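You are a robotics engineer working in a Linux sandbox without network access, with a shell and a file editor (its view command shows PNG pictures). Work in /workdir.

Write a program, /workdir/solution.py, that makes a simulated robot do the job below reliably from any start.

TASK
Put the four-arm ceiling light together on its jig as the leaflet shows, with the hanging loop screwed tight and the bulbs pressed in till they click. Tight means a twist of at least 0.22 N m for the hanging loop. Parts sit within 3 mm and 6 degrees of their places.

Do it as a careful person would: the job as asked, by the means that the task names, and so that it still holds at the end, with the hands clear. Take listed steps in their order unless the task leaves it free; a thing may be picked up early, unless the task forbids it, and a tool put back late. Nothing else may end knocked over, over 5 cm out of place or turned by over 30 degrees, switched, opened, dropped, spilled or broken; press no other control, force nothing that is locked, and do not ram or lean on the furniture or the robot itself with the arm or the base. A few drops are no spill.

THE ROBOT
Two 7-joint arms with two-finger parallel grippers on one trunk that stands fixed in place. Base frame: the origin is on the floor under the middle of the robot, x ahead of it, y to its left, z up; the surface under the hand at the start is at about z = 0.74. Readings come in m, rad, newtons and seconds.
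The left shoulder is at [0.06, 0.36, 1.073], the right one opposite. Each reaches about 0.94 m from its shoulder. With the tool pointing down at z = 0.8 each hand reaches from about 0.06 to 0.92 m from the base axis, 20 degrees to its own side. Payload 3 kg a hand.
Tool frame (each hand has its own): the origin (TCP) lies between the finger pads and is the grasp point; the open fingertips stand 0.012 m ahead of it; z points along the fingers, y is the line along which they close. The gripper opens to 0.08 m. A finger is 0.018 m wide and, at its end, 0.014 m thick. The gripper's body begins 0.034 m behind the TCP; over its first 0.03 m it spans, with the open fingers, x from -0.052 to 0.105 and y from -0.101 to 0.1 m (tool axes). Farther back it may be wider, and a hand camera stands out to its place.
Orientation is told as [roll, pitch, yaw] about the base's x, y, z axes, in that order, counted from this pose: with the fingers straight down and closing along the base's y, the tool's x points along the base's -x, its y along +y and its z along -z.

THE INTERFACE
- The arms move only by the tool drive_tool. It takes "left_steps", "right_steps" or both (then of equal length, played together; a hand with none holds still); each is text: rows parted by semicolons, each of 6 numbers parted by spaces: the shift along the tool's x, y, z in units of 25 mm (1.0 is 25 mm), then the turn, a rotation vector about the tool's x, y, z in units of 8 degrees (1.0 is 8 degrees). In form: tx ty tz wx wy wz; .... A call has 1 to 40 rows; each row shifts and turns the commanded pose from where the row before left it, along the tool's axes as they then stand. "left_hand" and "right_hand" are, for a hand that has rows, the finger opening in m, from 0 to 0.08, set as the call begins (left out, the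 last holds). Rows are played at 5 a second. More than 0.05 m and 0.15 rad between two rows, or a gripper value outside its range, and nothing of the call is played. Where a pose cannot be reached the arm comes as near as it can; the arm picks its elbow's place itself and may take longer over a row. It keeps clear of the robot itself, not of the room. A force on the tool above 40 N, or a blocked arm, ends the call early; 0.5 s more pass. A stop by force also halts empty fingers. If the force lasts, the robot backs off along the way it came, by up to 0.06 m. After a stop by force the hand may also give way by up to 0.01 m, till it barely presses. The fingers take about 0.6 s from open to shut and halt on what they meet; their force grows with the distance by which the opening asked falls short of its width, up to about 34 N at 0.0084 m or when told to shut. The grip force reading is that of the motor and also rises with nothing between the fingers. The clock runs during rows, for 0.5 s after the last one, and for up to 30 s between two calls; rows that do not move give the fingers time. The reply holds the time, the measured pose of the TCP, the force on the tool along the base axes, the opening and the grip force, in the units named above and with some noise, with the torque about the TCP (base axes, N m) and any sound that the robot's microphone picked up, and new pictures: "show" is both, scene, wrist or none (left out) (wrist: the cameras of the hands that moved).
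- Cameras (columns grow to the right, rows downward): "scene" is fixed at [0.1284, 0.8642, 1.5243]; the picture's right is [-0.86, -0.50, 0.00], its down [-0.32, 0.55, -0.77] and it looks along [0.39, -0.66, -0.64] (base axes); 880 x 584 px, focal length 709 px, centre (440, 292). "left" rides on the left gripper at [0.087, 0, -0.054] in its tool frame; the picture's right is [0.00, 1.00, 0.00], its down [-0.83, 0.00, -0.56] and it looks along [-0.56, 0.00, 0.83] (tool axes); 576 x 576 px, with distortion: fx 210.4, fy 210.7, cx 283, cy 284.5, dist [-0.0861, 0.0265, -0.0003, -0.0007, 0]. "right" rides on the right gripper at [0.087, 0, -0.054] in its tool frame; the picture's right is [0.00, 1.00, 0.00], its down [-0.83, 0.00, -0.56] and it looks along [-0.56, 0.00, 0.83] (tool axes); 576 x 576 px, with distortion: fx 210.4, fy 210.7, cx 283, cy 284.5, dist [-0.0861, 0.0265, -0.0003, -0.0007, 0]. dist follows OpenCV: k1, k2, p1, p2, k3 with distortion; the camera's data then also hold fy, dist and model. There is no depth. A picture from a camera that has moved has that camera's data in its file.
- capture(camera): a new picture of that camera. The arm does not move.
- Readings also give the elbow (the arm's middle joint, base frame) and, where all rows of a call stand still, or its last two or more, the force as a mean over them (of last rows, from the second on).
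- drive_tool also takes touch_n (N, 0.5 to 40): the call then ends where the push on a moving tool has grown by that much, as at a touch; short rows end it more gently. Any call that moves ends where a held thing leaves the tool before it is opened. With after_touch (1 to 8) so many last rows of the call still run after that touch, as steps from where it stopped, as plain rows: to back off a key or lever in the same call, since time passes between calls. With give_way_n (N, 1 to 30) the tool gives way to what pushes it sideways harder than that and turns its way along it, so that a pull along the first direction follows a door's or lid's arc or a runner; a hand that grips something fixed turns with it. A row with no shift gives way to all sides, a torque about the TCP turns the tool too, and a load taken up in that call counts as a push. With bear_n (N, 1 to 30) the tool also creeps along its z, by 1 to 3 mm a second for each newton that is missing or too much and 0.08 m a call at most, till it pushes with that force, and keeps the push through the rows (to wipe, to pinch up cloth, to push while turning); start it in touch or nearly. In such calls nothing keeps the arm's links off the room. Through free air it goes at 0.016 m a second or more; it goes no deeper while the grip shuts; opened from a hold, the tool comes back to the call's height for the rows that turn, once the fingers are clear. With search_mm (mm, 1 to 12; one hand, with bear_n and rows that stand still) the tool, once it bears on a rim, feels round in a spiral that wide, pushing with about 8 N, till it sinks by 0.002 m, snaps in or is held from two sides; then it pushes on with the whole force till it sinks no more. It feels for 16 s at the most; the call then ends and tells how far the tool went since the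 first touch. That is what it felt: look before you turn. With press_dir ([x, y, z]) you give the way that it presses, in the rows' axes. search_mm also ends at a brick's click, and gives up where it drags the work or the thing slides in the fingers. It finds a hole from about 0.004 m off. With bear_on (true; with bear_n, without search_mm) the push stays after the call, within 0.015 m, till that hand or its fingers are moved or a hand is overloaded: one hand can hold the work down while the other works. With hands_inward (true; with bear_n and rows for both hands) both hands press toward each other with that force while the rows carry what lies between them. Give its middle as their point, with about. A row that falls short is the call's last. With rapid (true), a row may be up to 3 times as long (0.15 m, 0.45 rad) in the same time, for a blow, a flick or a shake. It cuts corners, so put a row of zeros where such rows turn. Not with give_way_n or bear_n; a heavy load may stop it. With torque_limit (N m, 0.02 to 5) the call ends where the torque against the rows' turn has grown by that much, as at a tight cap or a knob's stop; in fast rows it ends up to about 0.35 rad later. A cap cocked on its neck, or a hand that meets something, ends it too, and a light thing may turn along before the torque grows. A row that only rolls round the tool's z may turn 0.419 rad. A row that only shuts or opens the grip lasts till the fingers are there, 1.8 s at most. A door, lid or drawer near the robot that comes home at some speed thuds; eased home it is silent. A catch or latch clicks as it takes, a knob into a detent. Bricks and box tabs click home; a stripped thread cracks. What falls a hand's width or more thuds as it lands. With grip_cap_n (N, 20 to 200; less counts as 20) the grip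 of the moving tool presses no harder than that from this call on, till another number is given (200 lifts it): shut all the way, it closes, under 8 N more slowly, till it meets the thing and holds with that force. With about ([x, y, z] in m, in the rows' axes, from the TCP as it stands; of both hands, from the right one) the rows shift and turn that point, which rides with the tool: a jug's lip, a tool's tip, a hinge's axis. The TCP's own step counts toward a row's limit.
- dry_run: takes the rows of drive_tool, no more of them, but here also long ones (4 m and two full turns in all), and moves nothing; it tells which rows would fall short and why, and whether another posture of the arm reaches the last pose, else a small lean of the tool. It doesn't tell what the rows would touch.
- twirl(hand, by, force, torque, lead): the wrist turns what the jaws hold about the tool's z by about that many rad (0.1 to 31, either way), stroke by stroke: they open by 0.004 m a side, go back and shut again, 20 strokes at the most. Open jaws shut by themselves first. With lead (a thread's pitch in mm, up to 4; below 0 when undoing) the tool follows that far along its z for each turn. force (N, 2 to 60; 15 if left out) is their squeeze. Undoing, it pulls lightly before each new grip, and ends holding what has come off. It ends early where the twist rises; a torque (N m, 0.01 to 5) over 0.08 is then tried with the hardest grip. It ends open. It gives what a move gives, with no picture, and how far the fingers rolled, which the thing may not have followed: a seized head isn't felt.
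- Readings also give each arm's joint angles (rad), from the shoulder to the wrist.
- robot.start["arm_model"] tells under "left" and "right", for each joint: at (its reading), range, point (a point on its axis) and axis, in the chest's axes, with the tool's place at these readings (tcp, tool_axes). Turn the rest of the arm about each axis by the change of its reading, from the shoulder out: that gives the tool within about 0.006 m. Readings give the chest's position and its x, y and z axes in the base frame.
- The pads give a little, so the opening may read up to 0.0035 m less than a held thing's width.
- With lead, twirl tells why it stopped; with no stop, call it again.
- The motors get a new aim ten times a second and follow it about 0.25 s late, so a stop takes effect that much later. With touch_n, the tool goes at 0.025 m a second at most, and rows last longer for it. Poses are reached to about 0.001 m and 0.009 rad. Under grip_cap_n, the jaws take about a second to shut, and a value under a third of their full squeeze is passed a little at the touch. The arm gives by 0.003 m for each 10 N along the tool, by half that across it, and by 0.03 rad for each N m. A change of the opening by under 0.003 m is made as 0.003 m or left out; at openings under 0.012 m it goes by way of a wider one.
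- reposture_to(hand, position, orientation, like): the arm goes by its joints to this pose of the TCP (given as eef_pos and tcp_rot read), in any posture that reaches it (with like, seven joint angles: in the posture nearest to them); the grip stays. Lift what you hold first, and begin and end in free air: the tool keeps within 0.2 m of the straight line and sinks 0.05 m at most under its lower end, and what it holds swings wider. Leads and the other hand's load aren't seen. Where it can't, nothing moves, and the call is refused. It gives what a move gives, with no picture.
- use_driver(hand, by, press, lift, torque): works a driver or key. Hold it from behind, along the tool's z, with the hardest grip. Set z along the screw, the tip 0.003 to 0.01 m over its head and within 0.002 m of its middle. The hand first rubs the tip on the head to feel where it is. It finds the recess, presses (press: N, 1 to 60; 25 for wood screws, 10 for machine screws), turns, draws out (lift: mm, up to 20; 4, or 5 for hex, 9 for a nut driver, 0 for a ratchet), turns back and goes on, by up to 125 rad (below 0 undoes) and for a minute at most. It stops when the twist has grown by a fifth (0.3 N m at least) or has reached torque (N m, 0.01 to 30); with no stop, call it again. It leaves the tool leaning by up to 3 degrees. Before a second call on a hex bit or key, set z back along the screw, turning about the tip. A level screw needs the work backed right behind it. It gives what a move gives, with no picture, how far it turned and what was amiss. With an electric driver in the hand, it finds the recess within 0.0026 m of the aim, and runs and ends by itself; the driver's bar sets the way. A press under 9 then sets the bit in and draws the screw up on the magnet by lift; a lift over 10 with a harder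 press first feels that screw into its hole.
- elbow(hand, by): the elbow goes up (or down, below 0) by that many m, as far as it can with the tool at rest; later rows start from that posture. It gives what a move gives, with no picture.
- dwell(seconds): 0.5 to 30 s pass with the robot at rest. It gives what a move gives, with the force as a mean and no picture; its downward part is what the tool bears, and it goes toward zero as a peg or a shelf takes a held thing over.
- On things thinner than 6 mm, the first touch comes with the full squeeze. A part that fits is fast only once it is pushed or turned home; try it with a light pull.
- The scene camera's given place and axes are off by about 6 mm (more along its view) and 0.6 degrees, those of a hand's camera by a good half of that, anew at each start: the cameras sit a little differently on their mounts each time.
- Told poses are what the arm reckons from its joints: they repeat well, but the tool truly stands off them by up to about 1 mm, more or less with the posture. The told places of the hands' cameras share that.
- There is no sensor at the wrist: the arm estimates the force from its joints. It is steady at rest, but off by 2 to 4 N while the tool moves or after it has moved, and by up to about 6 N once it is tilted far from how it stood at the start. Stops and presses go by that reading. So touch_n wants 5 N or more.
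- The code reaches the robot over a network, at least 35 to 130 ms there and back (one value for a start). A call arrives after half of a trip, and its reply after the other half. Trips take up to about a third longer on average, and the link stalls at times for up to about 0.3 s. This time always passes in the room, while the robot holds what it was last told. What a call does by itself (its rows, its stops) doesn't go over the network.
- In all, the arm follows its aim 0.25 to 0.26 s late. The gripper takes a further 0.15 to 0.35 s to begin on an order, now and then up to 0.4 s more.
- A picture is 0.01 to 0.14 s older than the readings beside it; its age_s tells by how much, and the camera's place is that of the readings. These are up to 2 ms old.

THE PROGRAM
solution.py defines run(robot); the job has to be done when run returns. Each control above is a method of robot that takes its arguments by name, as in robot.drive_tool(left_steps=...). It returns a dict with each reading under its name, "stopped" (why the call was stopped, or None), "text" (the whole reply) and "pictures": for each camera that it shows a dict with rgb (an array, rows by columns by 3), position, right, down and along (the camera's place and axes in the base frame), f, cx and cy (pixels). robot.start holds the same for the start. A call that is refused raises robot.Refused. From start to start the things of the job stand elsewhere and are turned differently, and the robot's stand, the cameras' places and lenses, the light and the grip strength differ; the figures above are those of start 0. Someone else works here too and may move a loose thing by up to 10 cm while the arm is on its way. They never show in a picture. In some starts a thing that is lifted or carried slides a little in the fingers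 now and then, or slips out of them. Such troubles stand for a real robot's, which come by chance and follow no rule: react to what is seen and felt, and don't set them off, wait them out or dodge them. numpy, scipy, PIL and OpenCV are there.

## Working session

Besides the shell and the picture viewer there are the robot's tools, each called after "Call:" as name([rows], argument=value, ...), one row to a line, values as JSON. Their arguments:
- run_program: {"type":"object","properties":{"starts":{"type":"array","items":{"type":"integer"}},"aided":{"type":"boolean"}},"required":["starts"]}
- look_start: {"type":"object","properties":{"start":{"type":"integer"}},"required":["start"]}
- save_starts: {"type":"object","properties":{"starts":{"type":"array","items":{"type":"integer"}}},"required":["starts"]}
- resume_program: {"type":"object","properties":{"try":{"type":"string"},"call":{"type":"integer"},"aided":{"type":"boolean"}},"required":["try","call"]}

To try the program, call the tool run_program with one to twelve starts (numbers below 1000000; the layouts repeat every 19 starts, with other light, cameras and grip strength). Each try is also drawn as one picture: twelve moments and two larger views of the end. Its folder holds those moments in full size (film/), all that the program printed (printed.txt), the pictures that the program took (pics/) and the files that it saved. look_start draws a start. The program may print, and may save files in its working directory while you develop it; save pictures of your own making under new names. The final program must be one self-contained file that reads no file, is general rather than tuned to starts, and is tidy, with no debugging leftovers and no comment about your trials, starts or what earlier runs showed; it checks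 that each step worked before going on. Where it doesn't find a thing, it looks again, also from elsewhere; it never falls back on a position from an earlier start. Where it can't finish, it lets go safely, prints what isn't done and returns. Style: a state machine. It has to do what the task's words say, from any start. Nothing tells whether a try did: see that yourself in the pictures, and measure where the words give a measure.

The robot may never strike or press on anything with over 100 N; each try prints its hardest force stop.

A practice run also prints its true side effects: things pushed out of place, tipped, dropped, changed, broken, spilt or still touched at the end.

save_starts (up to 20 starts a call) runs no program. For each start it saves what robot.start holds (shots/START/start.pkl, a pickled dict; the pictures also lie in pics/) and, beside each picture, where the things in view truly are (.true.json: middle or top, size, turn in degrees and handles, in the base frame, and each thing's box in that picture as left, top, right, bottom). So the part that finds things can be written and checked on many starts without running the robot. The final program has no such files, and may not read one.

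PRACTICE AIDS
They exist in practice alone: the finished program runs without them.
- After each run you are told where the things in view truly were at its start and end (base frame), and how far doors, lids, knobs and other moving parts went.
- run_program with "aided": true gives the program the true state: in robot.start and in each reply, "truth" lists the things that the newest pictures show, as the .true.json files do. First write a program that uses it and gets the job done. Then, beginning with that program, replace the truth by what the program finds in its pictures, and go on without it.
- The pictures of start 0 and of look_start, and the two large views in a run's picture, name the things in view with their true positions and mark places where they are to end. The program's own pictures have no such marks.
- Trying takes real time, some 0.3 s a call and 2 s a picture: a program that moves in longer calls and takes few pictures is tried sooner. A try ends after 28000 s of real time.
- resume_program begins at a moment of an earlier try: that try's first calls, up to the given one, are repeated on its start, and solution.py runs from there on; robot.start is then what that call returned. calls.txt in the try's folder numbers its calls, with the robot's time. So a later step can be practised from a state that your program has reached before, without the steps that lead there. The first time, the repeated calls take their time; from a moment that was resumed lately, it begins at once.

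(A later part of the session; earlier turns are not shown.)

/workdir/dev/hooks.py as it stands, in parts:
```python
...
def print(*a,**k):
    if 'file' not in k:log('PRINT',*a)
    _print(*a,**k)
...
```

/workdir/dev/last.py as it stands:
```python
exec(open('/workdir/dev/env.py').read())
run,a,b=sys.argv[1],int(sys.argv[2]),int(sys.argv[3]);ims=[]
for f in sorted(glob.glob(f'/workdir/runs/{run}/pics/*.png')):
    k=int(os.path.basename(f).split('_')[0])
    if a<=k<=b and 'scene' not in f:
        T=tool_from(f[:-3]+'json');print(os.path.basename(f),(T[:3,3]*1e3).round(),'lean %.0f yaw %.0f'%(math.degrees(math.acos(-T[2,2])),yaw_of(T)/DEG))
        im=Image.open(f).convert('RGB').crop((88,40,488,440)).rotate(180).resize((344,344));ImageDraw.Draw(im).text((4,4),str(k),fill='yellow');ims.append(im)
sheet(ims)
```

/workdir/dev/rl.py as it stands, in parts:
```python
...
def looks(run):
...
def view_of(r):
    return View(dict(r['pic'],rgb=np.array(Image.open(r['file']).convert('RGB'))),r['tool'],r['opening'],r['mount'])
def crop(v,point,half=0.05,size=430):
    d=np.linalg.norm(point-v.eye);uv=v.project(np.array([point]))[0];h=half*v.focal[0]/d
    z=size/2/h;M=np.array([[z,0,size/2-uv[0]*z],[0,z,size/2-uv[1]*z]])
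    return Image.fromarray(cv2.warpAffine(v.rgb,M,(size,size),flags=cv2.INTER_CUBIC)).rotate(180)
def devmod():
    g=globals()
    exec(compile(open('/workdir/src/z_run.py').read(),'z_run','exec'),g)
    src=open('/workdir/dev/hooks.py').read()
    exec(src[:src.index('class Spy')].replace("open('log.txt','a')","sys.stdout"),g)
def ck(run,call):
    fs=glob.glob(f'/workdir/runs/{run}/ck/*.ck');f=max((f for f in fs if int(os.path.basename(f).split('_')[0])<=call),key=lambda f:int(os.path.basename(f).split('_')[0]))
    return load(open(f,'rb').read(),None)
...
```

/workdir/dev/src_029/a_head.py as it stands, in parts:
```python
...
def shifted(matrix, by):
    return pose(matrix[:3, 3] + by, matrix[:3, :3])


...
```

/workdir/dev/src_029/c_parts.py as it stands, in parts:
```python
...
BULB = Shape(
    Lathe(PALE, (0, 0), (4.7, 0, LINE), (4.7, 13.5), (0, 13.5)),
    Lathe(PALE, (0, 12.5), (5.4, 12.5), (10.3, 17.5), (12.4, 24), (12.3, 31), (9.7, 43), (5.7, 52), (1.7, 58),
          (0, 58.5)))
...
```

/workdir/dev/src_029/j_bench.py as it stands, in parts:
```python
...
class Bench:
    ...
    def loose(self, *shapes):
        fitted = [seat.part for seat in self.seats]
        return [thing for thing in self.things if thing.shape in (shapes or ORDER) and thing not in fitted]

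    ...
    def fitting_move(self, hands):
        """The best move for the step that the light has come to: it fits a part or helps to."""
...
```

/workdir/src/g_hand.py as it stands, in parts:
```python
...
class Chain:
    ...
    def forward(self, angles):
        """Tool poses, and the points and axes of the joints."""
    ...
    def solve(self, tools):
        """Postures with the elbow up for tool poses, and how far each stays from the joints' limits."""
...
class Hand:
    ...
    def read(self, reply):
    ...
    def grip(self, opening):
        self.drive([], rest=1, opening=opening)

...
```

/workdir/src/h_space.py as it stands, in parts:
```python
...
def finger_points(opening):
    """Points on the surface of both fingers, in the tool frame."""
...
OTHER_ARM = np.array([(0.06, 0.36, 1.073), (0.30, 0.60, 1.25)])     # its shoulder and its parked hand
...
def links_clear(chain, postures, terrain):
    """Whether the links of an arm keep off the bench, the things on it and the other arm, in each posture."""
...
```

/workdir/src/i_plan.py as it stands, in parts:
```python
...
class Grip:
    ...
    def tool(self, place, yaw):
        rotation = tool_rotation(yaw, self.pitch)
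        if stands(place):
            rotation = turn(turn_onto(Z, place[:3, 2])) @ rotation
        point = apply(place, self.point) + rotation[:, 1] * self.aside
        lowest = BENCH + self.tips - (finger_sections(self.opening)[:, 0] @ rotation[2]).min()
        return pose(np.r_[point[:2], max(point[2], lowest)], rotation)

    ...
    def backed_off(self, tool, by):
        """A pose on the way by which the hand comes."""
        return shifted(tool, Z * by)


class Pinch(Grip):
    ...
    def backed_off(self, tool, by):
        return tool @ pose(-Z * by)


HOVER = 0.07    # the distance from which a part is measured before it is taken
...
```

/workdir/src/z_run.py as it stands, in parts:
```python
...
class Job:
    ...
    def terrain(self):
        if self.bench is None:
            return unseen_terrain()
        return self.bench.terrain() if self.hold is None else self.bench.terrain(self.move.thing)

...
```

```bash
cd /workdir; python dev/sum.py 030_start49 -v | cut -c1-220 | tail -70
```

```text
== 030_start49 23 moves 18 aside 0 snaps [ 399   1548] END real 918 cpu 220 mem 300
     42 choos MOVE right DISH [538 -59 747] cost 1.5 along 17 aside 0 skew 0 pitch 0 open 71 yaw -30 -> ASIDE [380 300 740] cpu 2.2
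     56 choos MOVE right DISH [ 642 -102 747] cost 4.5 along 0 aside -26 skew 0 pitch 12 open 19 yaw -60 -> ASIDE [ 720 -280 740] cpu 1.9
     59 appro support DISH [ 631 -201 747] None ERR [0.1 0.1 0. ] tilt 0.0/0
     71 choos MOVE left LOOP [677 41 752] cost 7.0 along 4 aside 0 skew -25 pitch -20 open 39 yaw -82 -> ASIDE [ 440 -248 752] cpu 1.9
     80 grasp ! ['stopped in row 1 (left hand): the force on the tool passed its limit at 40 N (the readings are from after 
     82 choos CHOOSE
     82 choos MOVE right LOOP [677 40 752] cost 7.2 along 4 aside 0 skew 0 pitch 20 open 28 yaw -236 -> ASIDE [440 -11 752] cpu 1.1
     89 appro support LOOP [677 40 752] 0.28
     89 searc SEARCH
     95 searc tumbled LOOP 3 (array([689, 35, 752]), np.float64(0.43), '') cpu 7
     103 searc tumbled ARM 6 None cpu 10
     103 searc tumbled LOOP 6 (array([689, 35, 751]), np.float64(0.5), '') cpu 9
     103 searc missing {'ARM': 1} cal 2 cpu 50
     103 surve SURVEY
     143 surve found ARM [946 213 777] 0.58 ERR [0.5 0.7 0.5] tilt 0.0/0 dyaw -0.0
     143 choos MOVE right LOOP [690 35 751] cost 10 along 4 aside 0 skew 0 pitch 20 open 25 yaw -245 -> ASIDE [420 23 752] cpu 0.9
     152 grasp ! ['stopped in row 1 (right hand): the force on the tool passed its limit at 40 N (the readings are from after
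     154 choos CHOOSE
     154 choos MOVE left LOOP [689 35 751] cost 9.0 along 4 aside 0 skew 0 pitch 20 open 28 yaw -246 -> ASIDE [ 443 -260 752] cpu 0.9
     161 appro support LOOP [686 35 751] 0.38
     165 choos CHOOSE
     165 choos MOVE left LOOP [686 35 751] cost 11 along 4 aside 0 skew 0 pitch -20 open 28 yaw -65 -> ASIDE [ 399 -248 752] cpu 0.8
     167 appro support LOOP [686 35 751] 0.33
     167 searc SEARCH
     173 choos MOVE left LOOP [688 32 752] cost 17 along 4 aside 0 skew -25 pitch 0 open 29 yaw -93 -> ASIDE [420 23 752] cpu 0.8
     179 choos CHOOSE
     179 choos MOVE left DISH [523 85 747] cost 1.5 along 17 aside 0 skew 0 pitch 0 open 71 yaw -30 -> ASIDE [800 280 740] cpu 1.8
     193 choos MOVE left LOOP [688 30 753] cost 19 along 4 aside 0 skew -25 pitch 0 open 32 yaw -94 -> ASIDE [471 40 752] cpu 0.8
     199 choos CHOOSE
     199 choos MOVE left LOOP [688 31 753] cost 19 along 4 aside 0 skew 0 pitch -20 open 25 yaw -71 -> ASIDE [471 40 752] cpu 0.9
     205 choos CHOOSE
     205 choos MOVE left LOOP [689 30 754] cost 25 along 4 aside 0 skew -25 pitch 0 open 32 yaw -93 -> ASIDE [471 40 752] cpu 0.7
     211 choos CHOOSE
     211 choos MOVE left LOOP [688 31 754] cost 20 along 4 aside 0 skew 0 pitch 20 open 25 yaw -250 -> ASIDE [368 -40 752] cpu 1.3
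     218 choos CHOOSE
     218 choos MOVE left LOOP [688 32 755] cost 28 along 4 aside 0 skew -25 pitch 0 open 32 yaw -87 -> ASIDE [471 40 752] cpu 0.8
     225 choos CHOOSE
     225 choos MOVE right LOOP [688 32 755] cost 18 along 4 aside 0 skew 0 pitch 20 open 28 yaw -248 -> ASIDE [483 20 752] cpu 0.6
     235 choos CHOOSE
     235 choos MOVE left LOOP [687 32 755] cost 31 along 4 aside 0 skew -25 pitch 0 open 32 yaw -88 -> ASIDE [471 40 752] cpu 0.7
     241 appro support LOOP [689 34 755] 0.37
     245 choos CHOOSE
     245 choos MOVE left LOOP [689 34 755] cost 17 along 4 aside 0 skew 0 pitch 35 open 25 yaw -250 -> ASIDE [ 399 -248 752] cpu 1.6
     248 appro support LOOP [691 34 755] 0.41
     252 choos CHOOSE
     252 choos MOVE left ARM [472 186 777] cost 0.5 along 66 aside 0 skew 0 pitch 20 open 31 yaw 0 -> SEAT [ 569 -100 775 ] cpu 1.0
     268 choos MOVE left ARM [738 386 777] cost 0.4 along 66 aside 0 skew 0 pitch 0 open 31 yaw -165 -> SEAT [731 62 775 ] cpu 0.8
     285 choos MOVE left ARM [638 410 777] cost 0.5 along 66 aside 0 skew 0 pitch 0 open 31 yaw -30 -> SEAT [569 62 775 ] cpu 0.6
     302 choos MOVE left ARM [946 213 777] cost 3.0 along 66 aside 0 skew 0 pitch -35 open 31 yaw -60 -> ASIDE [500 243 740 ] cpu 0.9
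     318 choos MOVE right ARM [500 201 777] cost 0.6 along 66 aside 0 skew 0 pitch 0 open 31 yaw -240 -> SEAT [ 731 -100 775 ] cpu 0.8
     338 choos MOVE right COLUMN [657 228 782] cost 0.5 along 79 aside 0 skew 0 pitch -20 open 38 yaw 45 -> SEAT [650 -19 799 ] cpu 0.4
     354 relea seat sup 0.40 moved [-0.8 -0.1 -0.1] [ 0. 0. -0.] [649 -19 798]
     354 surve SURVEY
     393 surve tumbled LOOP 16 (array([686, 31, 751]), np.float64(0.54), '') cpu 12
     399 finis Not done: 1 x hanging loop not fitted; 4 x dish not fitted; 4 x candle tube not fitted; 4 x bulb not fitted; the hanging loop is n
```

```bash
cd /workdir; python dev/sum.py 030_start48 -v | cut -c1-220 | tail -30; cat dev/lg.sh
```

```text
     592 choos MOVE left BULB [ 460 -320 752] cost 138 along 29 aside 0 skew 0 pitch 45 open 39 yaw -179 -> SEAT [619 12 839] cpu 0.1
     592 appro ROUTE FAILED left [ 460 -320 826]
     592 choos CHOOSE
     592 choos MOVE left BULB [ 460 -320 752] cost 141 along 29 aside 0 skew 0 pitch 45 open 39 yaw -179 -> SEAT [619 12 839] cpu 0.1
     592 appro ROUTE FAILED left [ 460 -320 826]
     592 choos CHOOSE
     592 choos MOVE left BULB [ 460 -320 752] cost 144 along 29 aside 0 skew 0 pitch 45 open 39 yaw -179 -> SEAT [619 12 839] cpu 0.1
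     592 appro ROUTE FAILED left [ 460 -320 826]
     592 choos CHOOSE
     592 choos MOVE left BULB [ 460 -320 752] cost 147 along 29 aside 0 skew 0 pitch 45 open 39 yaw -179 -> SEAT [619 12 839] cpu 0.1
     592 appro ROUTE FAILED left [ 460 -320 826]
     592 choos CHOOSE
     592 choos MOVE left BULB [ 460 -320 752] cost 150 along 29 aside 0 skew 0 pitch 45 open 39 yaw -179 -> SEAT [619 12 839] cpu 0.1
     592 appro ROUTE FAILED left [ 460 -320 826]
     592 choos CHOOSE
     592 choos MOVE left BULB [ 460 -320 752] cost 153 along 29 aside 0 skew 0 pitch 45 open 39 yaw -179 -> SEAT [619 12 839] cpu 0.1
     592 appro ROUTE FAILED left [ 460 -320 826]
     592 choos CHOOSE
     592 choos MOVE left BULB [ 460 -320 752] cost 156 along 29 aside 0 skew 0 pitch 45 open 39 yaw -179 -> SEAT [619 12 839] cpu 0.1
     592 appro ROUTE FAILED left [ 460 -320 826]
     592 choos CHOOSE
     592 choos MOVE left BULB [ 460 -320 752] cost 159 along 29 aside 0 skew 0 pitch 45 open 39 yaw -179 -> SEAT [619 12 839] cpu 0.1
     592 appro ROUTE FAILED left [ 460 -320 826]
     592 choos CHOOSE
     592 choos MOVE left BULB [ 460 -320 752] cost 162 along 29 aside 0 skew 0 pitch 45 open 39 yaw -179 -> SEAT [619 12 839] cpu 0.1
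     592 appro ROUTE FAILED left [ 460 -320 826]
     592 choos CHOOSE
     592 choos MOVE left BULB [ 460 -320 752] cost 165 along 29 aside 0 skew 0 pitch 45 open 39 yaw -179 -> SEAT [619 12 839] cpu 0.1
     592 appro ROUTE FAILED left [ 460 -320 826]
     592 choos CHOOSE
# usage: lg.sh RUN FROM TO  (log)   |  lg.sh RUN FROM TO m (moves)
if [ -z "$4" ]; then awk -v a=$2 -v b=$3 '{c=substr($0,2,4)+0} c>=a&&c<=b' /workdir/runs/$1/log.txt | sed -e 's/  */ /g' | cut -c1-165
else awk -v a=$2 -v b=$3 '{c=substr($0,2,4)+0} c>=a&&c<=b' /workdir/runs/$1/moves.txt | sed -e 's/ q \[[^]]*\]//; s/  */ /g; s/; the commanded.*//; s/stopped in row/STOP/; s/the force on the tool changed by as much as was asked/touch/; s/drive //' | cut -c1-200; fi
```

```bash
cd /workdir; sh dev/lg.sh 030_start49 69 96; sh dev/lg.sh 030_start49 72 90 m; python dev/sum.py 030_start49 -v | head -12 | cut -c1-200
```

```text
[ 71 276] settle [-0.8 -0.1 -0.3] [ 0.1 0.1 -0.1]
[ 71 276] support DISH [ 721.3 -275.7 747.1] 0.68 ERR [-0.7 0.3 0. ] tilt 0.0/0
[ 71 276] CHOOSE
[ 71 276] MOVE left LOOP [677.4 41. 752.1] cost 7.0 along 4 aside 0 skew -25 pitch -20 open 39 yaw -82 -> ASIDE [ 440.2 -248.4 752.7] cpu 1.9
[ 71 276] APPROACH
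[ 77 313] settle [ 0.4 0.7 -1.8] [-0.1 0.2 0.1]
[ 77 313] support LOOP [677.4 40.9 752.2] 0.56 
[ 77 313] GRASP
[ 79 318] lower gap 0.5 xy [ 0.8 -0.3] F [ 0.3 0.9 -1.1] 
[ 80 319] ! ['stopped in row 1 (left hand): the force on the tool passed its limit at 40 N (the readings are from after the stop); the commanded pose is now the mea'
[ 80 319] grip w 0.0
[ 82 322] CHOOSE
[ 82 322] MOVE right LOOP [677.4 40.9 752.2] cost 7.2 along 4 aside 0 skew 0 pitch 20 open 28 yaw -236 -> ASIDE [440.2 -11.6 752.7] cpu 1.1
[ 82 322] APPROACH
[ 89 363] settle [ 0.4 0.6 -0.5] [ 0.2 -0. -0.3]
[ 89 363] support LOOP [677.4 40.9 752.2] 0.28 
[ 89 363] SEARCH
[ 91 370] settle [-0.1 -0.3 -0.2] [-0.2 -0.1 -0.1]
[ 93 377] settle [0.3 0.1 0.4] [0. 0. 0.3]
[ 95 383] settle [ 0.6 -0.1 -0.7] [-0.2 0.1 -0.2]
[ 95 383] support DISH [522.3 85.4 747.1] 0.56 ERR [0.3 0.4 0. ] tilt 0.0/0
[ 95 383] support LOOP [677.4 40.9 752.2] 0.21 
[ 95 383] NOTE tumbled LOOP 3 (array([689.9, 35.7, 752.9]), np.float64(0.43), '') cpu 7
[ 72 286.4] r 40 {} -> [ 540.8 -565.7 1089.3] [-0.7 5.7 25.4] F [ 0.7 -1.4 1.1] T [0.18, 0.17, -0.1] w 17.4 
[ 73 293.2] r 31 {} -> [ 299.3 -599.1 1149.9] [-0.1 0. -0.1] F [ 1.8 -1.6 0.6] T [0.08, 0.16, -0.01] w 17.4 
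[ 74 302.4] l 40 {'left_hand': 0.039} -> [ 602.4 423.2 1056.4] [ -3.8 -13.7 -44.6] F [ 0.1 -0.8 -1.1] T [-0.14, 0.01, 0.02] w 38.6 
[ 75 311.0] l 40 {'left_hand': 0.039} -> [666.8 57.9 832.4] [ -0.2 -20.1 -81.5] F [-0.2 -0.2 -1.2] T [-0.16, 0.16, -0.05] w 38.6 
[ 76 311.8] l 1 {'left_hand': 0.039} -> [666.8 58.3 832.6] [ -0.2 -20.1 -81.5] F [-0.4 0.1 -1.7] T [-0.22, 0.13, 0.0] w 38.6 
[ 77 312.8] l 2 {'show': 'wrist'} -> [666.9 58.3 832.6] [ -0.2 -20.1 -81.5] F [-0.4 0.1 -1.8] T [-0.24, 0.12, -0.01] w 38.6 
[ 78 313.7] l 1 {} -> [666.8 57.3 823. ] [ 0.4 -20. -81.1] F [ 0.9 -0.3 -2.3] T [-0.24, 0.02, 0.1] w 38.6 
[ 79 318.1] l 19 {'touch_n': 7} -> [667.1 57.1 764.9] [ 0.4 -20. -81.1] F [ 0.3 0.9 -1.1] T [-0.37, 0.03, 0.0] w 38.6 
[ 80 319.4] l 1 {'left_hand': 0.0} -> [670.6 60. 772.7] [ 0.9 -20.1 -81. ] F [0.5 2.5 3.6] T [-0.24, 0.05, 0.09] w 0.0 ['STOP 1 (left hand): the force on the tool passed its limit at 40 N (the reading
[ 81 320.6] l 1 {'left_hand': 0.039} -> [670.7 59.6 772.7] [ 0.9 -20.2 -81. ] F [-0.3 0.8 -1.4] T [-0.17, 0.06, 0.02] w 39.1 
[ 82 322.4] l 6 {} -> [666.5 57.7 834.6] [ 0. -20.1 -81.1] F [-0.3 -1. -2.5] T [-0.07, 0.11, -0.22] w 39.1 
[ 83 332.2] l 40 {} -> [ 603.7 422. 1056.9] [ -3.9 -13.5 -44.6] F [ 0. 0.2 -1.9] T [-0.17, 0.04, -0.01] w 39.1 
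[ 84 340.8] l 40 {} -> [ 301.6 600.2 1150.1] [0. 0. 0.] F [ 0.2 0.7 -0.5] T [0.06, 0.06, 0.09] w 39.1 
[ 85 341.6] l 1 {} -> [ 301.1 599.8 1150.5] [ 0. 0. -0.1] F [ 0.3 -0.2 -0.5] T [0.15, 0.09, 0.06] w 39.1 
[ 86 350.8] r 40 {'right_hand': 0.0279} -> [ 597.2 -455.1 1119. ] [-3.6 9. 54.3] F [ 0.6 -1.8 0.6] T [0.16, 0.05, 0.01] w 28.4 
[ 87 359.4] r 40 {'right_hand': 0.0279} -> [697.6 -36.9 951.7] [ -1.1 18.4 111.5] F [-0.3 -1.1 0.3] T [-0.1, 0.03, 0.11] w 28.4 
[ 88 361.9] r 10 {'right_hand': 0.0279} -> [666.5 58.5 834.6] [ -0.2 20. 123.6] F [ 0.6 -1.9 0.8] T [0.08, 0.08, 0.16] w 28.4 
[ 89 362.9] r 2 {'show': 'wrist'} -> [666.7 58. 833.9] [ -0.1 19.9 123.6] F [ 0.6 -2.4 0.1] T [0.09, 0.08, 0.21] w 28.4 
[ 90 368.6] r 24 {'right_hand': 0.08} -> [716. 30.2 899.8] [ 0. 0.2 164.9] F [ 0.9 -1.2 0.1] T [-0.06, 0.16, 0.08] w 79.9 
== 030_start49 23 moves 18 aside 0 snaps [ 399   1548] END real 918 cpu 220 mem 300
     42 choos MOVE right DISH [538 -59 747] cost 1.5 along 17 aside 0 skew 0 pitch 0 open 71 yaw -30 -> ASIDE [380 300 740] cpu 2.2
     56 choos MOVE right DISH [ 642 -102 747] cost 4.5 along 0 aside -26 skew 0 pitch 12 open 19 yaw -60 -> ASIDE [ 720 -280 740] cpu 1.9
     59 appro support DISH [ 631 -201 747] None ERR [0.1 0.1 0. ] tilt 0.0/0
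     71 choos MOVE left LOOP [677 41 752] cost 7.0 along 4 aside 0 skew -25 pitch -20 open 39 yaw -82 -> ASIDE [ 440 -248 752] cpu 1.9
     80 grasp ! ['stopped in row 1 (left hand): the force on the tool passed its limit at 40 N (the readings are from after 
     82 choos CHOOSE
     82 choos MOVE right LOOP [677 40 752] cost 7.2 along 4 aside 0 skew 0 pitch 20 open 28 yaw -236 -> ASIDE [440 -11 752] cpu 1.1
     89 appro support LOOP [677 40 752] 0.28
     89 searc SEARCH
     95 searc tumbled LOOP 3 (array([689, 35, 752]), np.float64(0.43), '') cpu 7
     103 searc tumbled ARM 6 None cpu 10
```

```bash
cd /workdir; cat dev/rl.py; cat dev/u9.py; cat src/c_parts.py
```

```text
exec(open('/workdir/dev/env.py').read())
def looks(run):
    out={};d=glob.glob(f'/workdir/runs/{run}')[0];f=open(d+'/looks.pkl','rb')
    while True:
        try:r=pickle.load(f)
        except EOFError:break
        r['dir']=d;out[r['call']]=r
    pics=[p for p in sorted(glob.glob(d+'/pics/*.png'),key=lambda p:int(os.path.basename(p).split('_')[0])) if 'scene' not in p]
    pos=np.array([json.load(open(p[:-3]+'json'))['position'] for p in pics]);k=0
    for r in out.values():
        while k<len(pics) and np.abs(pos[k]-r['pic']['position']).max()>1e-6:k+=1
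        r['file']=pics[k] if k<len(pics) else None;k+=1
    return out
def view_of(r):
    return View(dict(r['pic'],rgb=np.array(Image.open(r['file']).convert('RGB'))),r['tool'],r['opening'],r['mount'])
def crop(v,point,half=0.05,size=430):
    d=np.linalg.norm(point-v.eye);uv=v.project(np.array([point]))[0];h=half*v.focal[0]/d
    z=size/2/h;M=np.array([[z,0,size/2-uv[0]*z],[0,z,size/2-uv[1]*z]])
    return Image.fromarray(cv2.warpAffine(v.rgb,M,(size,size),flags=cv2.INTER_CUBIC)).rotate(180)
def devmod():
    g=globals()
    exec(compile(open('/workdir/src/z_run.py').read(),'z_run','exec'),g)
    src=open('/workdir/dev/hooks.py').read()
    exec(src[:src.index('class Spy')].replace("open('log.txt','a')","sys.stdout"),g)
def ck(run,call):
    fs=glob.glob(f'/workdir/runs/{run}/ck/*.ck');f=max((f for f in fs if int(os.path.basename(f).split('_')[0])<=call),key=lambda f:int(os.path.basename(f).split('_')[0]))
    return load(open(f,'rb').read(),None)
devmod()
exec(open('/workdir/dev/t23.py').read().split("if __name__")[0])
exec(open('/workdir/src/z_run.py').read())
hands,b=world(10)
for s in b.seats:
    if s.shape is BULB and apart(s.place[:3,3],np.array([.619,.011]))<.02:continue
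    t=b.loose(s.shape)[0];s.part=t;t.place=s.place
t,=b.loose(BULB);t.place=t.rest.at(np.array([.461,-.32]),-90*DEG);print(t.place[:3,2])
if t.place[0,2]>0:t.place=t.rest.at(np.array([.461,-.32]),90*DEG)
for k in range(6):
    m=b.fitting_move(hands);ter=b.terrain(t);hold=m.hold
    near=np.vstack([finger_points(round(m.grip.width,3)),apply(hold,m.thing.shape.points[::2])])
    st=shifted(m.tool,Z*.035);end=shifted(m.goal@inverse(hold),Z*(ENTRY[m.thing.shape]+.018 if m.seat else .03))
    print(m.hand.side,tell(m),m.cost,bool(m.seat),'end z',end[:3,2],'q',m.hand.chain.solve([st,end]),'route',route(m.hand.chain,st,end,ter,near) is not None, route(m.hand.chain,m.hand.parking,shifted(m.tool,Z*.07),b.terrain(),finger_points(.04)) is not None)
    m.hand.failures.append(m.tool)
for h in hands:h.failures=[]
seats=b.open_seats(BULB);ter=b.terrain(t)
print(seats[0].place[:3,3],plan_fitting(hands,t,seats,ter).cost)
for mv in distinct(takes(hands,t,ter,True,2),8):
    print(mv.hand.side,round(mv.cost,2),mv.grip.pitch/DEG,mv.hold[:3,2],'seat',best_seating(mv.hand,BULB,[(0,mv.hold)],seats,ter)[0],best_seating(mv.hand,BULB,[(0,mv.hold)],seats,b.terrain_in_turn(t))[0])
places=np.array([t.rest.at(np.array([.461,-.32]),y) for y in YAWS[::2]])
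for h in hands:print(cost_from(h,BULB,places,seats,b.terrain_in_turn(t)))


# --------------------------------------------------- drawings of the parts

LINE = "line"
BRASS, BLACK, PALE, WOOD = range(4)
QUARTERS = [k * math.pi / 2 for k in range(4)]

JIG = Shape(
    Lathe(BRASS, (0, 25), (38, 25), (38, 58.8, LINE), (3.9, 58.8), (3.9, 155.2, LINE), (0, 155.2)),
    Lathe(WOOD, (0, 0), (46, 0), (46, 25, LINE), (0, 25)),
    *[Block(WOOD, (101, -14, -1), (129, 14, 35), a) for a in QUARTERS],
    *[Block(WOOD, (0, -14, -1), (105, 14, 9), a) for a in QUARTERS],
    cuts=[Block(BRASS, (13.9, -5.1, 48), (38, 5.1, 58.8), a) for a in QUARTERS]
    + [Block(BRASS, (14.2, -4.8, 48.3), (40, 4.8, 60), a) for a in QUARTERS])

RACK = Shape(Block(WOOD, (-45, -45, -1), (45, 45, 15)),
             *[Block(BLACK, (23.5, 23.5, 10), (32.5, 32.5, 15.1), a) for a in QUARTERS])

SLEEVE = Shape(Lathe(WOOD, (19, 0), (28, 0), (28, 144), (25, 150), (20, 150, LINE), (19, 149)),
               Lathe(BLACK, (0, 0), (19.5, 0), (19.5, 149), (0, 149)))

ARM = Shape(
    Block(BRASS, (-100.5, -4.5, 13.2), (0, 4.5, 24.2)),
    Block(BRASS, (-100.5, -4.5, 0), (-88.6, 4.5, 14)),
    Lathe(BRASS, (0, 0), (10.7, 0, LINE), (6, 6), (8.8, 10), (8.8, 23), (12.9, 26), (12.9, 29, LINE), (0, 29)),
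    Lathe(BLACK, (0, 28), (8.45, 28), (8.45, 73.8), (7.3, 75), (6.1, 75, LINE), (5.4, 73.5), (5.4, 63), (0, 63)))

COLUMN = Shape(
    Lathe(BRASS, (4.4, 0), (38, 0), (38, 3, LINE), (14, 11), (8.5, 16), (11.5, 20), (15.8, 32), (16.8, 42),
          (12.5, 56), (8.2, 70), (12, 79), (12, 85, LINE), (4.4, 85, LINE)))

LOOP = Shape(
    Lathe(BRASS, (0, 12), (4.3, 12), (4.3, 0, LINE), (10.45, 0, LINE), (10.45, 13, LINE), (6.5, 18.8), (0, 18.8)),
    Ring(BRASS, 31.7, 13.5, 2.6))

DISH = Shape(
    Lathe(PALE, (9.15, 0, LINE), (18, 0), (28.7, 6), (28.7, 14.3, LINE), (26, 14.3, LINE), (25.5, 8), (17, 4),
          (9.15, 4, LINE)))

TUBE = Shape(Lathe(PALE, (9.4, 0, LINE), (11.75, 0, LINE), (11.75, 41.2, LINE), (9.4, 41.2, LINE)))

BULB = Shape(
    Lathe(PALE, (0, 0), (4.7, 0, LINE), (4.7, 13.5), (0, 13.5)),
    Lathe(PALE, (0, 12.5), (5.4, 12.5), (10.3, 17.5), (12.4, 24), (12.3, 31), (9.7, 43), (5.7, 52), (1.7, 58),
          (0, 58.5)))

SOCKET_RADIUS = 115 * MM    # from the rod to a socket of the finished light
POST_TOP = 35 * MM          # heights on the jig, over the bench
HUB_TOP = 59 * MM
ROD_TIP = 155 * MM
COLUMN_TOP = 85 * MM        # over its own foot
CUP_TOP = 29 * MM           # heights on an arm, over its foot
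DISH_FLOOR = 33 * MM
BULB_FOOT = 64.5 * MM
BULB_TIP = 58.5 * MM        # over its own foot
THREAD = 6.5 * MM           # how far over its seat the loop rests before it is screwed down
PITCH = 1 * MM


FINGER = np.array([(12, 9, 0, 14.3), (-6, 9, 0, 14.5), (-7, 9, 7, 15), (-22, 10.3, 14, 26), (-35, 10.5, 13, 26.5)]) * MM


def finger_sections(opening):
    """Corners of the cross-sections of both fingers, tip first, in the tool frame."""
    return np.array([[[(front * half, side * (opening / 2 + y), z)
                       for front, y in ((1, inner), (1, outer), (-1, outer), (-1, inner))]
                      for z, half, inner, outer in FINGER] for side in (-1, 1)])
```

```bash
cd /workdir; cat > dev/v1.py <<'E'
exec(open('/workdir/dev/rl.py').read())
L=looks('030_start49')
ims=[]
for c in [77,89,91,93,95,161,241,248]:
    if c in L:
        v=view_of(L[c]);ims.append(crop(v,np.array([.682,.038,.752]),0.06,430))
W=Image.new('RGB',(430*4,430*2))
for k,im in enumerate(ims):W.paste(im,(430*(k%4),430*(k//4)))
W.save('/workdir/dev/a.png')
E
python dev/v1.py; sh dev/lg.sh 030_start49 143 252 | grep -v settle | grep -E "lower|grip|!|MOVE|support LOOP" | cut -c1-150; python dev/last.py 2>&1 | tail -1; grep -n "JIG" runs/030_start49/log.txt | head -3
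```

```text
[ 143 624] support LOOP [690.2 35.6 751.7] 0.48 
[ 143 624] MOVE right LOOP [690.2 35.6 751.7] cost 10.2 along 4 aside 0 skew 0 pitch 20 open 25 yaw -245 -> ASIDE [420. 23.3 752.7] cpu 0.9
[ 149 668] support LOOP [689. 35.8 751.6] 0.57 
[ 151 673] lower gap 0.0 xy [-0.1 -0. ] F [ 0.2 -2. 1.7] 
[ 152 675] ! ['stopped in row 1 (right hand): the force on the tool passed its limit at 40 N (the readings are from after the stop); the commanded pos
[ 152 675] grip w 0.0
[ 154 678] MOVE left LOOP [689. 35.8 751.6] cost 9.0 along 4 aside 0 skew 0 pitch 20 open 28 yaw -246 -> ASIDE [ 443.3 -260. 752.7] cpu 0.9
[ 161 723] support LOOP [686.5 35.4 751.2] 0.38 
[ 163 728] lower gap 7.6 xy [ 0.6 -0.3] F [-1. -0.8 0. ] stop
[ 165 731] MOVE left LOOP [686.5 35.4 751.2] cost 11.6 along 4 aside 0 skew 0 pitch -20 open 28 yaw -65 -> ASIDE [ 399.8 -248.4 752.7] cpu 0.8
[ 167 740] support LOOP [686.5 35.4 751.2] 0.33 
[ 173 761] support LOOP [688.4 32.5 752.8] 0.37 
[ 173 761] MOVE left LOOP [688.4 32.5 752.8] cost 17.5 along 4 aside 0 skew -25 pitch 0 open 29 yaw -93 -> ASIDE [420. 23.3 752.7] cpu 0.8
[ 175 770] support LOOP [688.4 30.9 753.5] 0.47 
[ 177 774] lower gap 10.8 xy [ 1.1 -0.5] F [-0.2 1. 0.7] stop
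[ 179 777] MOVE left DISH [523.3 85. 747.1] cost 1.5 along 17 aside 0 skew 0 pitch 0 open 71 yaw -30 -> ASIDE [800. 280. 740.] cpu 1.8
[ 183 793] lower gap 0.1 xy [0.4 0.3] F [ 0.3 0.3 -0.6] 
[ 184 795] grip w 56.8
[ 190 814] lower gap 4.0 xy [0.3 1.2] F [-0.1 1.6 -1.2] stop
[ 193 818] MOVE left LOOP [688.4 30.9 753.5] cost 19.6 along 4 aside 0 skew -25 pitch 0 open 32 yaw -94 -> ASIDE [471.6 40.2 752.7] cpu 0.8
[ 195 825] support LOOP [688.7 31. 753.7] 0.44 
[ 197 830] lower gap 10.4 xy [ 0.8 -0.6] F [-0.5 0.2 0.4] stop
[ 199 832] MOVE left LOOP [688.7 31. 753.7] cost 19.8 along 4 aside 0 skew 0 pitch -20 open 25 yaw -71 -> ASIDE [471.6 40.2 752.7] cpu 0.9
[ 201 839] support LOOP [689.2 30.4 754.8] 0.46 
[ 203 844] lower gap 9.8 xy [ 0.6 -0.3] F [ 1.4 0.1 -0.5] stop
[ 205 846] MOVE left LOOP [689.2 30.4 754.8] cost 25.1 along 4 aside 0 skew -25 pitch 0 open 32 yaw -93 -> ASIDE [471.6 40.2 752.7] cpu 0.7
[ 207 852] support LOOP [688.6 31.3 754.4] 0.46 
[ 209 857] lower gap 10.3 xy [ 1. -0.2] F [-0.3 1. 0.8] stop
[ 211 860] MOVE left LOOP [688.6 31.3 754.4] cost 20.0 along 4 aside 0 skew 0 pitch 20 open 25 yaw -250 -> ASIDE [368.4 -40.2 752.7] cpu 1.3
[ 214 877] support LOOP [688.2 32.6 755.4] 0.48 
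[ 216 882] lower gap 9.1 xy [0.1 0.1] F [ 0.3 -1.2 -0.6] stop
[ 218 884] MOVE left LOOP [688.2 32.6 755.4] cost 28.1 along 4 aside 0 skew -25 pitch 0 open 32 yaw -87 -> ASIDE [471.6 40.2 752.7] cpu 0.8
[ 221 897] support LOOP [688.5 32.4 755.3] 0.43 
[ 223 902] lower gap 10.0 xy [-0.3 0.1] F [0.2 0.1 0.8] stop
[ 225 904] MOVE right LOOP [688.5 32.4 755.3] cost 18.2 along 4 aside 0 skew 0 pitch 20 open 28 yaw -248 -> ASIDE [483.3 20. 752.7] cpu 0.6
[ 231 943] support LOOP [687. 32.5 755.7] 0.42 
[ 233 948] lower gap 8.6 xy [0. 0.4] F [ 0.2 -0.3 1.7] stop
[ 235 950] MOVE left LOOP [687. 32.5 755.7] cost 31.4 along 4 aside 0 skew -25 pitch 0 open 32 yaw -88 -> ASIDE [471.6 40.2 752.7] cpu 0.7
[ 241 989] support LOOP [689.3 34.6 755.4] 0.37 
[ 243 994] lower gap 10.7 xy [-0.4 -0.6] F [ 0.7 1.9 -0.1] stop
[ 245 996] MOVE left LOOP [689.3 34.6 755.4] cost 17.3 along 4 aside 0 skew 0 pitch 35 open 25 yaw -250 -> ASIDE [ 399.8 -248.4 752.7] cpu 1.6
[ 248 1009] support LOOP [691.7 34.8 755.3] 0.41 
[ 250 1014] lower gap 10.1 xy [-0.1 -0.5] F [-0.7 -0.3 -1.7] stop
[ 252 1016] MOVE left ARM [472.4 186.7 777.5] cost 0.5 along 66 aside 0 skew 0 pitch 20 open 31 yaw 0 -> SEAT [ 569.1 -100.5 775. ] cpu 1.0
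IndexError: list index out of range
19:[  42    169]       JIG [650.4 -19.1 817.1] 0.56 tilt 0
144:[ 143    624]       JIG [650.4 -19.1 817.1] 0.56 tilt 0
441:[ 393   1485]       JIG [650.4 -19.1 817.1] 0.56 tilt 0
```

View /workdir/dev/a.png

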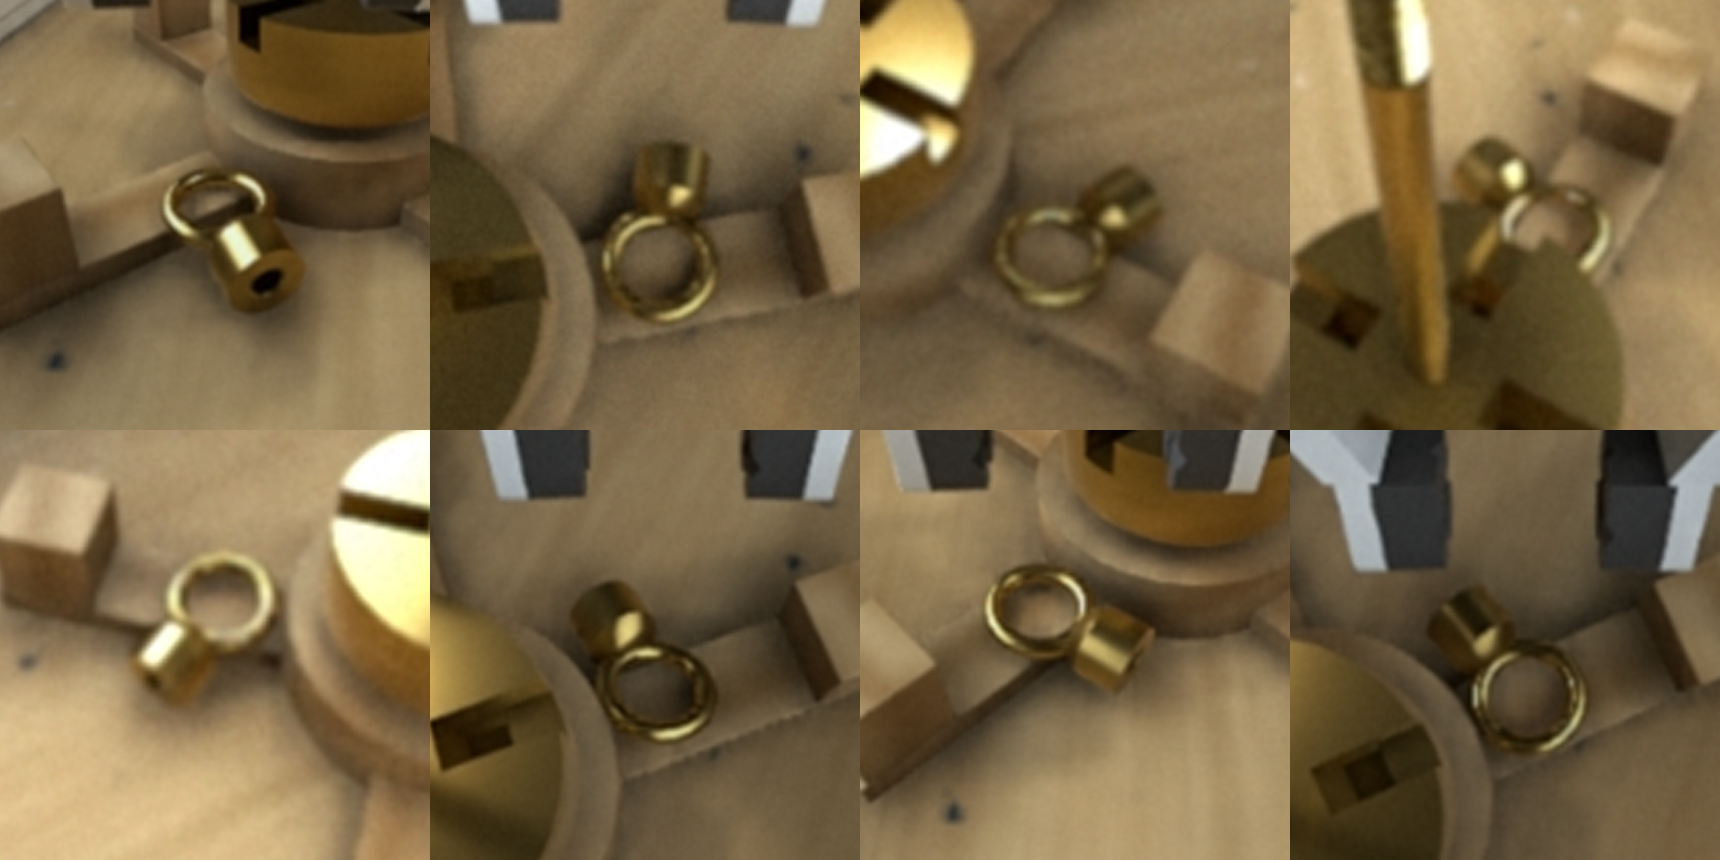

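```bash
cd /workdir; python dev/sum.py 030_start48 -v | cut -c1-200 | grep -n "BULB\|ROUTE" | head -20; cat > dev/v2.py <<'E'
exec(open('/workdir/dev/rl.py').read())
devmod()
job,state,call=ck('030_start48',592)
b=job.bench;t,=b.loose(BULB)
for h in job.hands:h.failures=[]
m=b.fitting_move(job.hands);print(m.hand.side,m.cost,m.tool[:3,3],m.hand.aim[:3,3],m.hand.angles)
h=m.hand;ter=b.terrain();end=m.grip.backed_off(m.tool,HOVER);near=finger_points(0.04)
for z in np.arange(0,.4,.035):
    q,l=h.chain.solve([shifted(m.tool,Z*z)]);print(round(z,3),q.round(2).tolist(),l,links_clear(h.chain,q,ter))
    tools,joints,_=h.chain.forward(q)
    flange,wrist,elbow=tools[:, :3, 3] - 0.2 * tools[:, :3, 2], joints[:, 5], joints[:, 3]
    mid=np.stack([flange, *[wrist + (elbow - wrist) * k / 5 for k in range(4)]], 1)
    print('    ',[np.linalg.norm(mid-p,axis=-1).min().round(3) for p in OTHER_ARM*[1,-1,1]])
E
python dev/v2.py
```

```text
4:     55 choos MOVE right BULB [ 732 -190 752] cost 4.5 along 29 aside 0 skew 90 pitch 20 open 73 yaw -97 -> ASIDE [ 634 -434 753] cpu 1.7
22:     396 appro support BULB [ 586 -266 752] None ERR [2.1 0.5 0.3] tilt 94/94
26:     459 choos MOVE right BULB [ 494 -265 751] cost 0.9 along 29 aside 0 skew 0 pitch 35 open 39 yaw -128 -> SEAT [ 619 -150 839] cpu 0.2
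27:     485 choos MOVE right BULB [ 535 -393 752 ] cost 0.4 along 29 aside 0 skew 0 pitch 45 open 39 yaw 86 -> SEAT [ 782 -150 839] cpu 0.3
28:     507 choos MOVE right BULB [ 621 -459 752] cost 2.6 along 29 aside 0 skew 0 pitch 35 open 39 yaw -118 -> SEAT [782 12 839] cpu 0.3
29:     533 choos MOVE right BULB [ 586 -264 752] cost 1.3 along 29 aside 0 skew 0 pitch 45 open 39 yaw -30 -> ASIDE [ 489 -320 753] cpu 0.7
30:     547 choos MOVE left BULB [ 460 -319 752] cost 0.6 along 29 aside 0 skew 0 pitch 45 open 39 yaw -179 -> SEAT [619 12 839] cpu 0.1
31:     550 appro ROUTE FAILED left [ 460 -319 826]
33:     550 choos MOVE right BULB [ 460 -319 752] cost 1.1 along 29 aside 0 skew 0 pitch 45 open 39 yaw 1 -> ASIDE [ 489 -320 753] cpu 0.5
34:     564 choos MOVE right BULB [ 460 -319 752] cost 0.9 along 29 aside 0 skew 0 pitch 45 open 39 yaw 0 -> ASIDE [ 489 -320 753] cpu 0.5
35:     577 choos MOVE right BULB [ 460 -319 752] cost 0.9 along 29 aside 0 skew 0 pitch 45 open 39 yaw 0 -> ASIDE [ 489 -320 753] cpu 0.6
36:     590 choos MOVE left BULB [ 460 -320 752] cost 3.6 along 29 aside 0 skew 0 pitch 45 open 39 yaw -179 -> SEAT [619 12 839] cpu 0.1
37:     592 appro ROUTE FAILED left [ 460 -320 826]
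39:     592 choos MOVE left BULB [ 460 -320 752] cost 6.6 along 29 aside 0 skew 0 pitch 45 open 39 yaw -179 -> SEAT [619 12 839] cpu 0.1
40:     592 appro ROUTE FAILED left [ 460 -320 826]
42:     592 choos MOVE left BULB [ 460 -320 752] cost 9.6 along 29 aside 0 skew 0 pitch 45 open 39 yaw -179 -> SEAT [619 12 839] cpu 0.1
43:     592 appro ROUTE FAILED left [ 460 -320 826]
45:     592 choos MOVE left BULB [ 460 -320 752] cost 12 along 29 aside 0 skew 0 pitch 45 open 39 yaw -179 -> SEAT [619 12 839] cpu 0.1
46:     592 appro ROUTE FAILED left [ 460 -320 826]
48:     592 choos MOVE left BULB [ 460 -320 752] cost 15 along 29 aside 0 skew 0 pitch 45 open 39 yaw -179 -> SEAT [619 12 839] cpu 0.1
left 0.6057308849649342 [ 0.5 -0.3  0.8] [0.3 0.6 1.1] [-1.1 -0.7  0.2  2.5  0.2  1.3 -1. ]
0.0 [[1.14, 1.15, 0.0, 1.16, -1.11, 0.81, -1.19]] [0.6] [ True]
     [np.float64(0.315), np.float64(0.449)]
0.035 [[1.14, 1.07, 0.0, 1.22, -1.09, 0.82, -1.22]] [0.7] [ True]
     [np.float64(0.297), np.float64(0.422)]
0.07 [[1.14, 0.99, 0.0, 1.27, -1.06, 0.83, -1.25]] [0.7] [False]
     [np.float64(0.282), np.float64(0.396)]
0.105 [[1.15, 0.93, 0.0, 1.31, -1.04, 0.85, -1.29]] [0.8] [False]
     [np.float64(0.271), np.float64(0.372)]
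0.14 [[1.15, 0.86, 0.0, 1.33, -1.01, 0.87, -1.33]] [0.8] [False]
     [np.float64(0.264), np.float64(0.35)]
0.175 [[1.15, 0.81, 0.0, 1.34, -0.98, 0.9, -1.37]] [0.8] [False]
     [np.float64(0.262), np.float64(0.33)]
0.21 [[1.16, 0.76, 0.0, 1.34, -0.95, 0.93, -1.42]] [0.8] [False]
     [np.float64(0.264), np.float64(0.313)]
0.245 [[1.16, 0.71, 0.0, 1.33, -0.91, 0.96, -1.47]] [0.8] [False]
     [np.float64(0.271), np.float64(0.299)]
0.28 [[1.16, 0.68, 0.0, 1.31, -0.88, 1.0, -1.52]] [0.8] [False]
     [np.float64(0.282), np.float64(0.288)]
0.315 [[1.17, 0.65, 0.0, 1.28, -0.86, 1.05, -1.58]] [0.8] [False]
     [np.float64(0.297), np.float64(0.281)]
0.35 [[1.17, 0.63, 0.0, 1.23, -0.83, 1.1, -1.63]] [0.7] [False]
     [np.float64(0.315), np.float64(0.279)]
0.385 [[1.18, 0.62, 0.0, 1.17, -0.8, 1.15, -1.69]] [0.7] [False]
     [np.float64(0.336), np.float64(0.281)]
```

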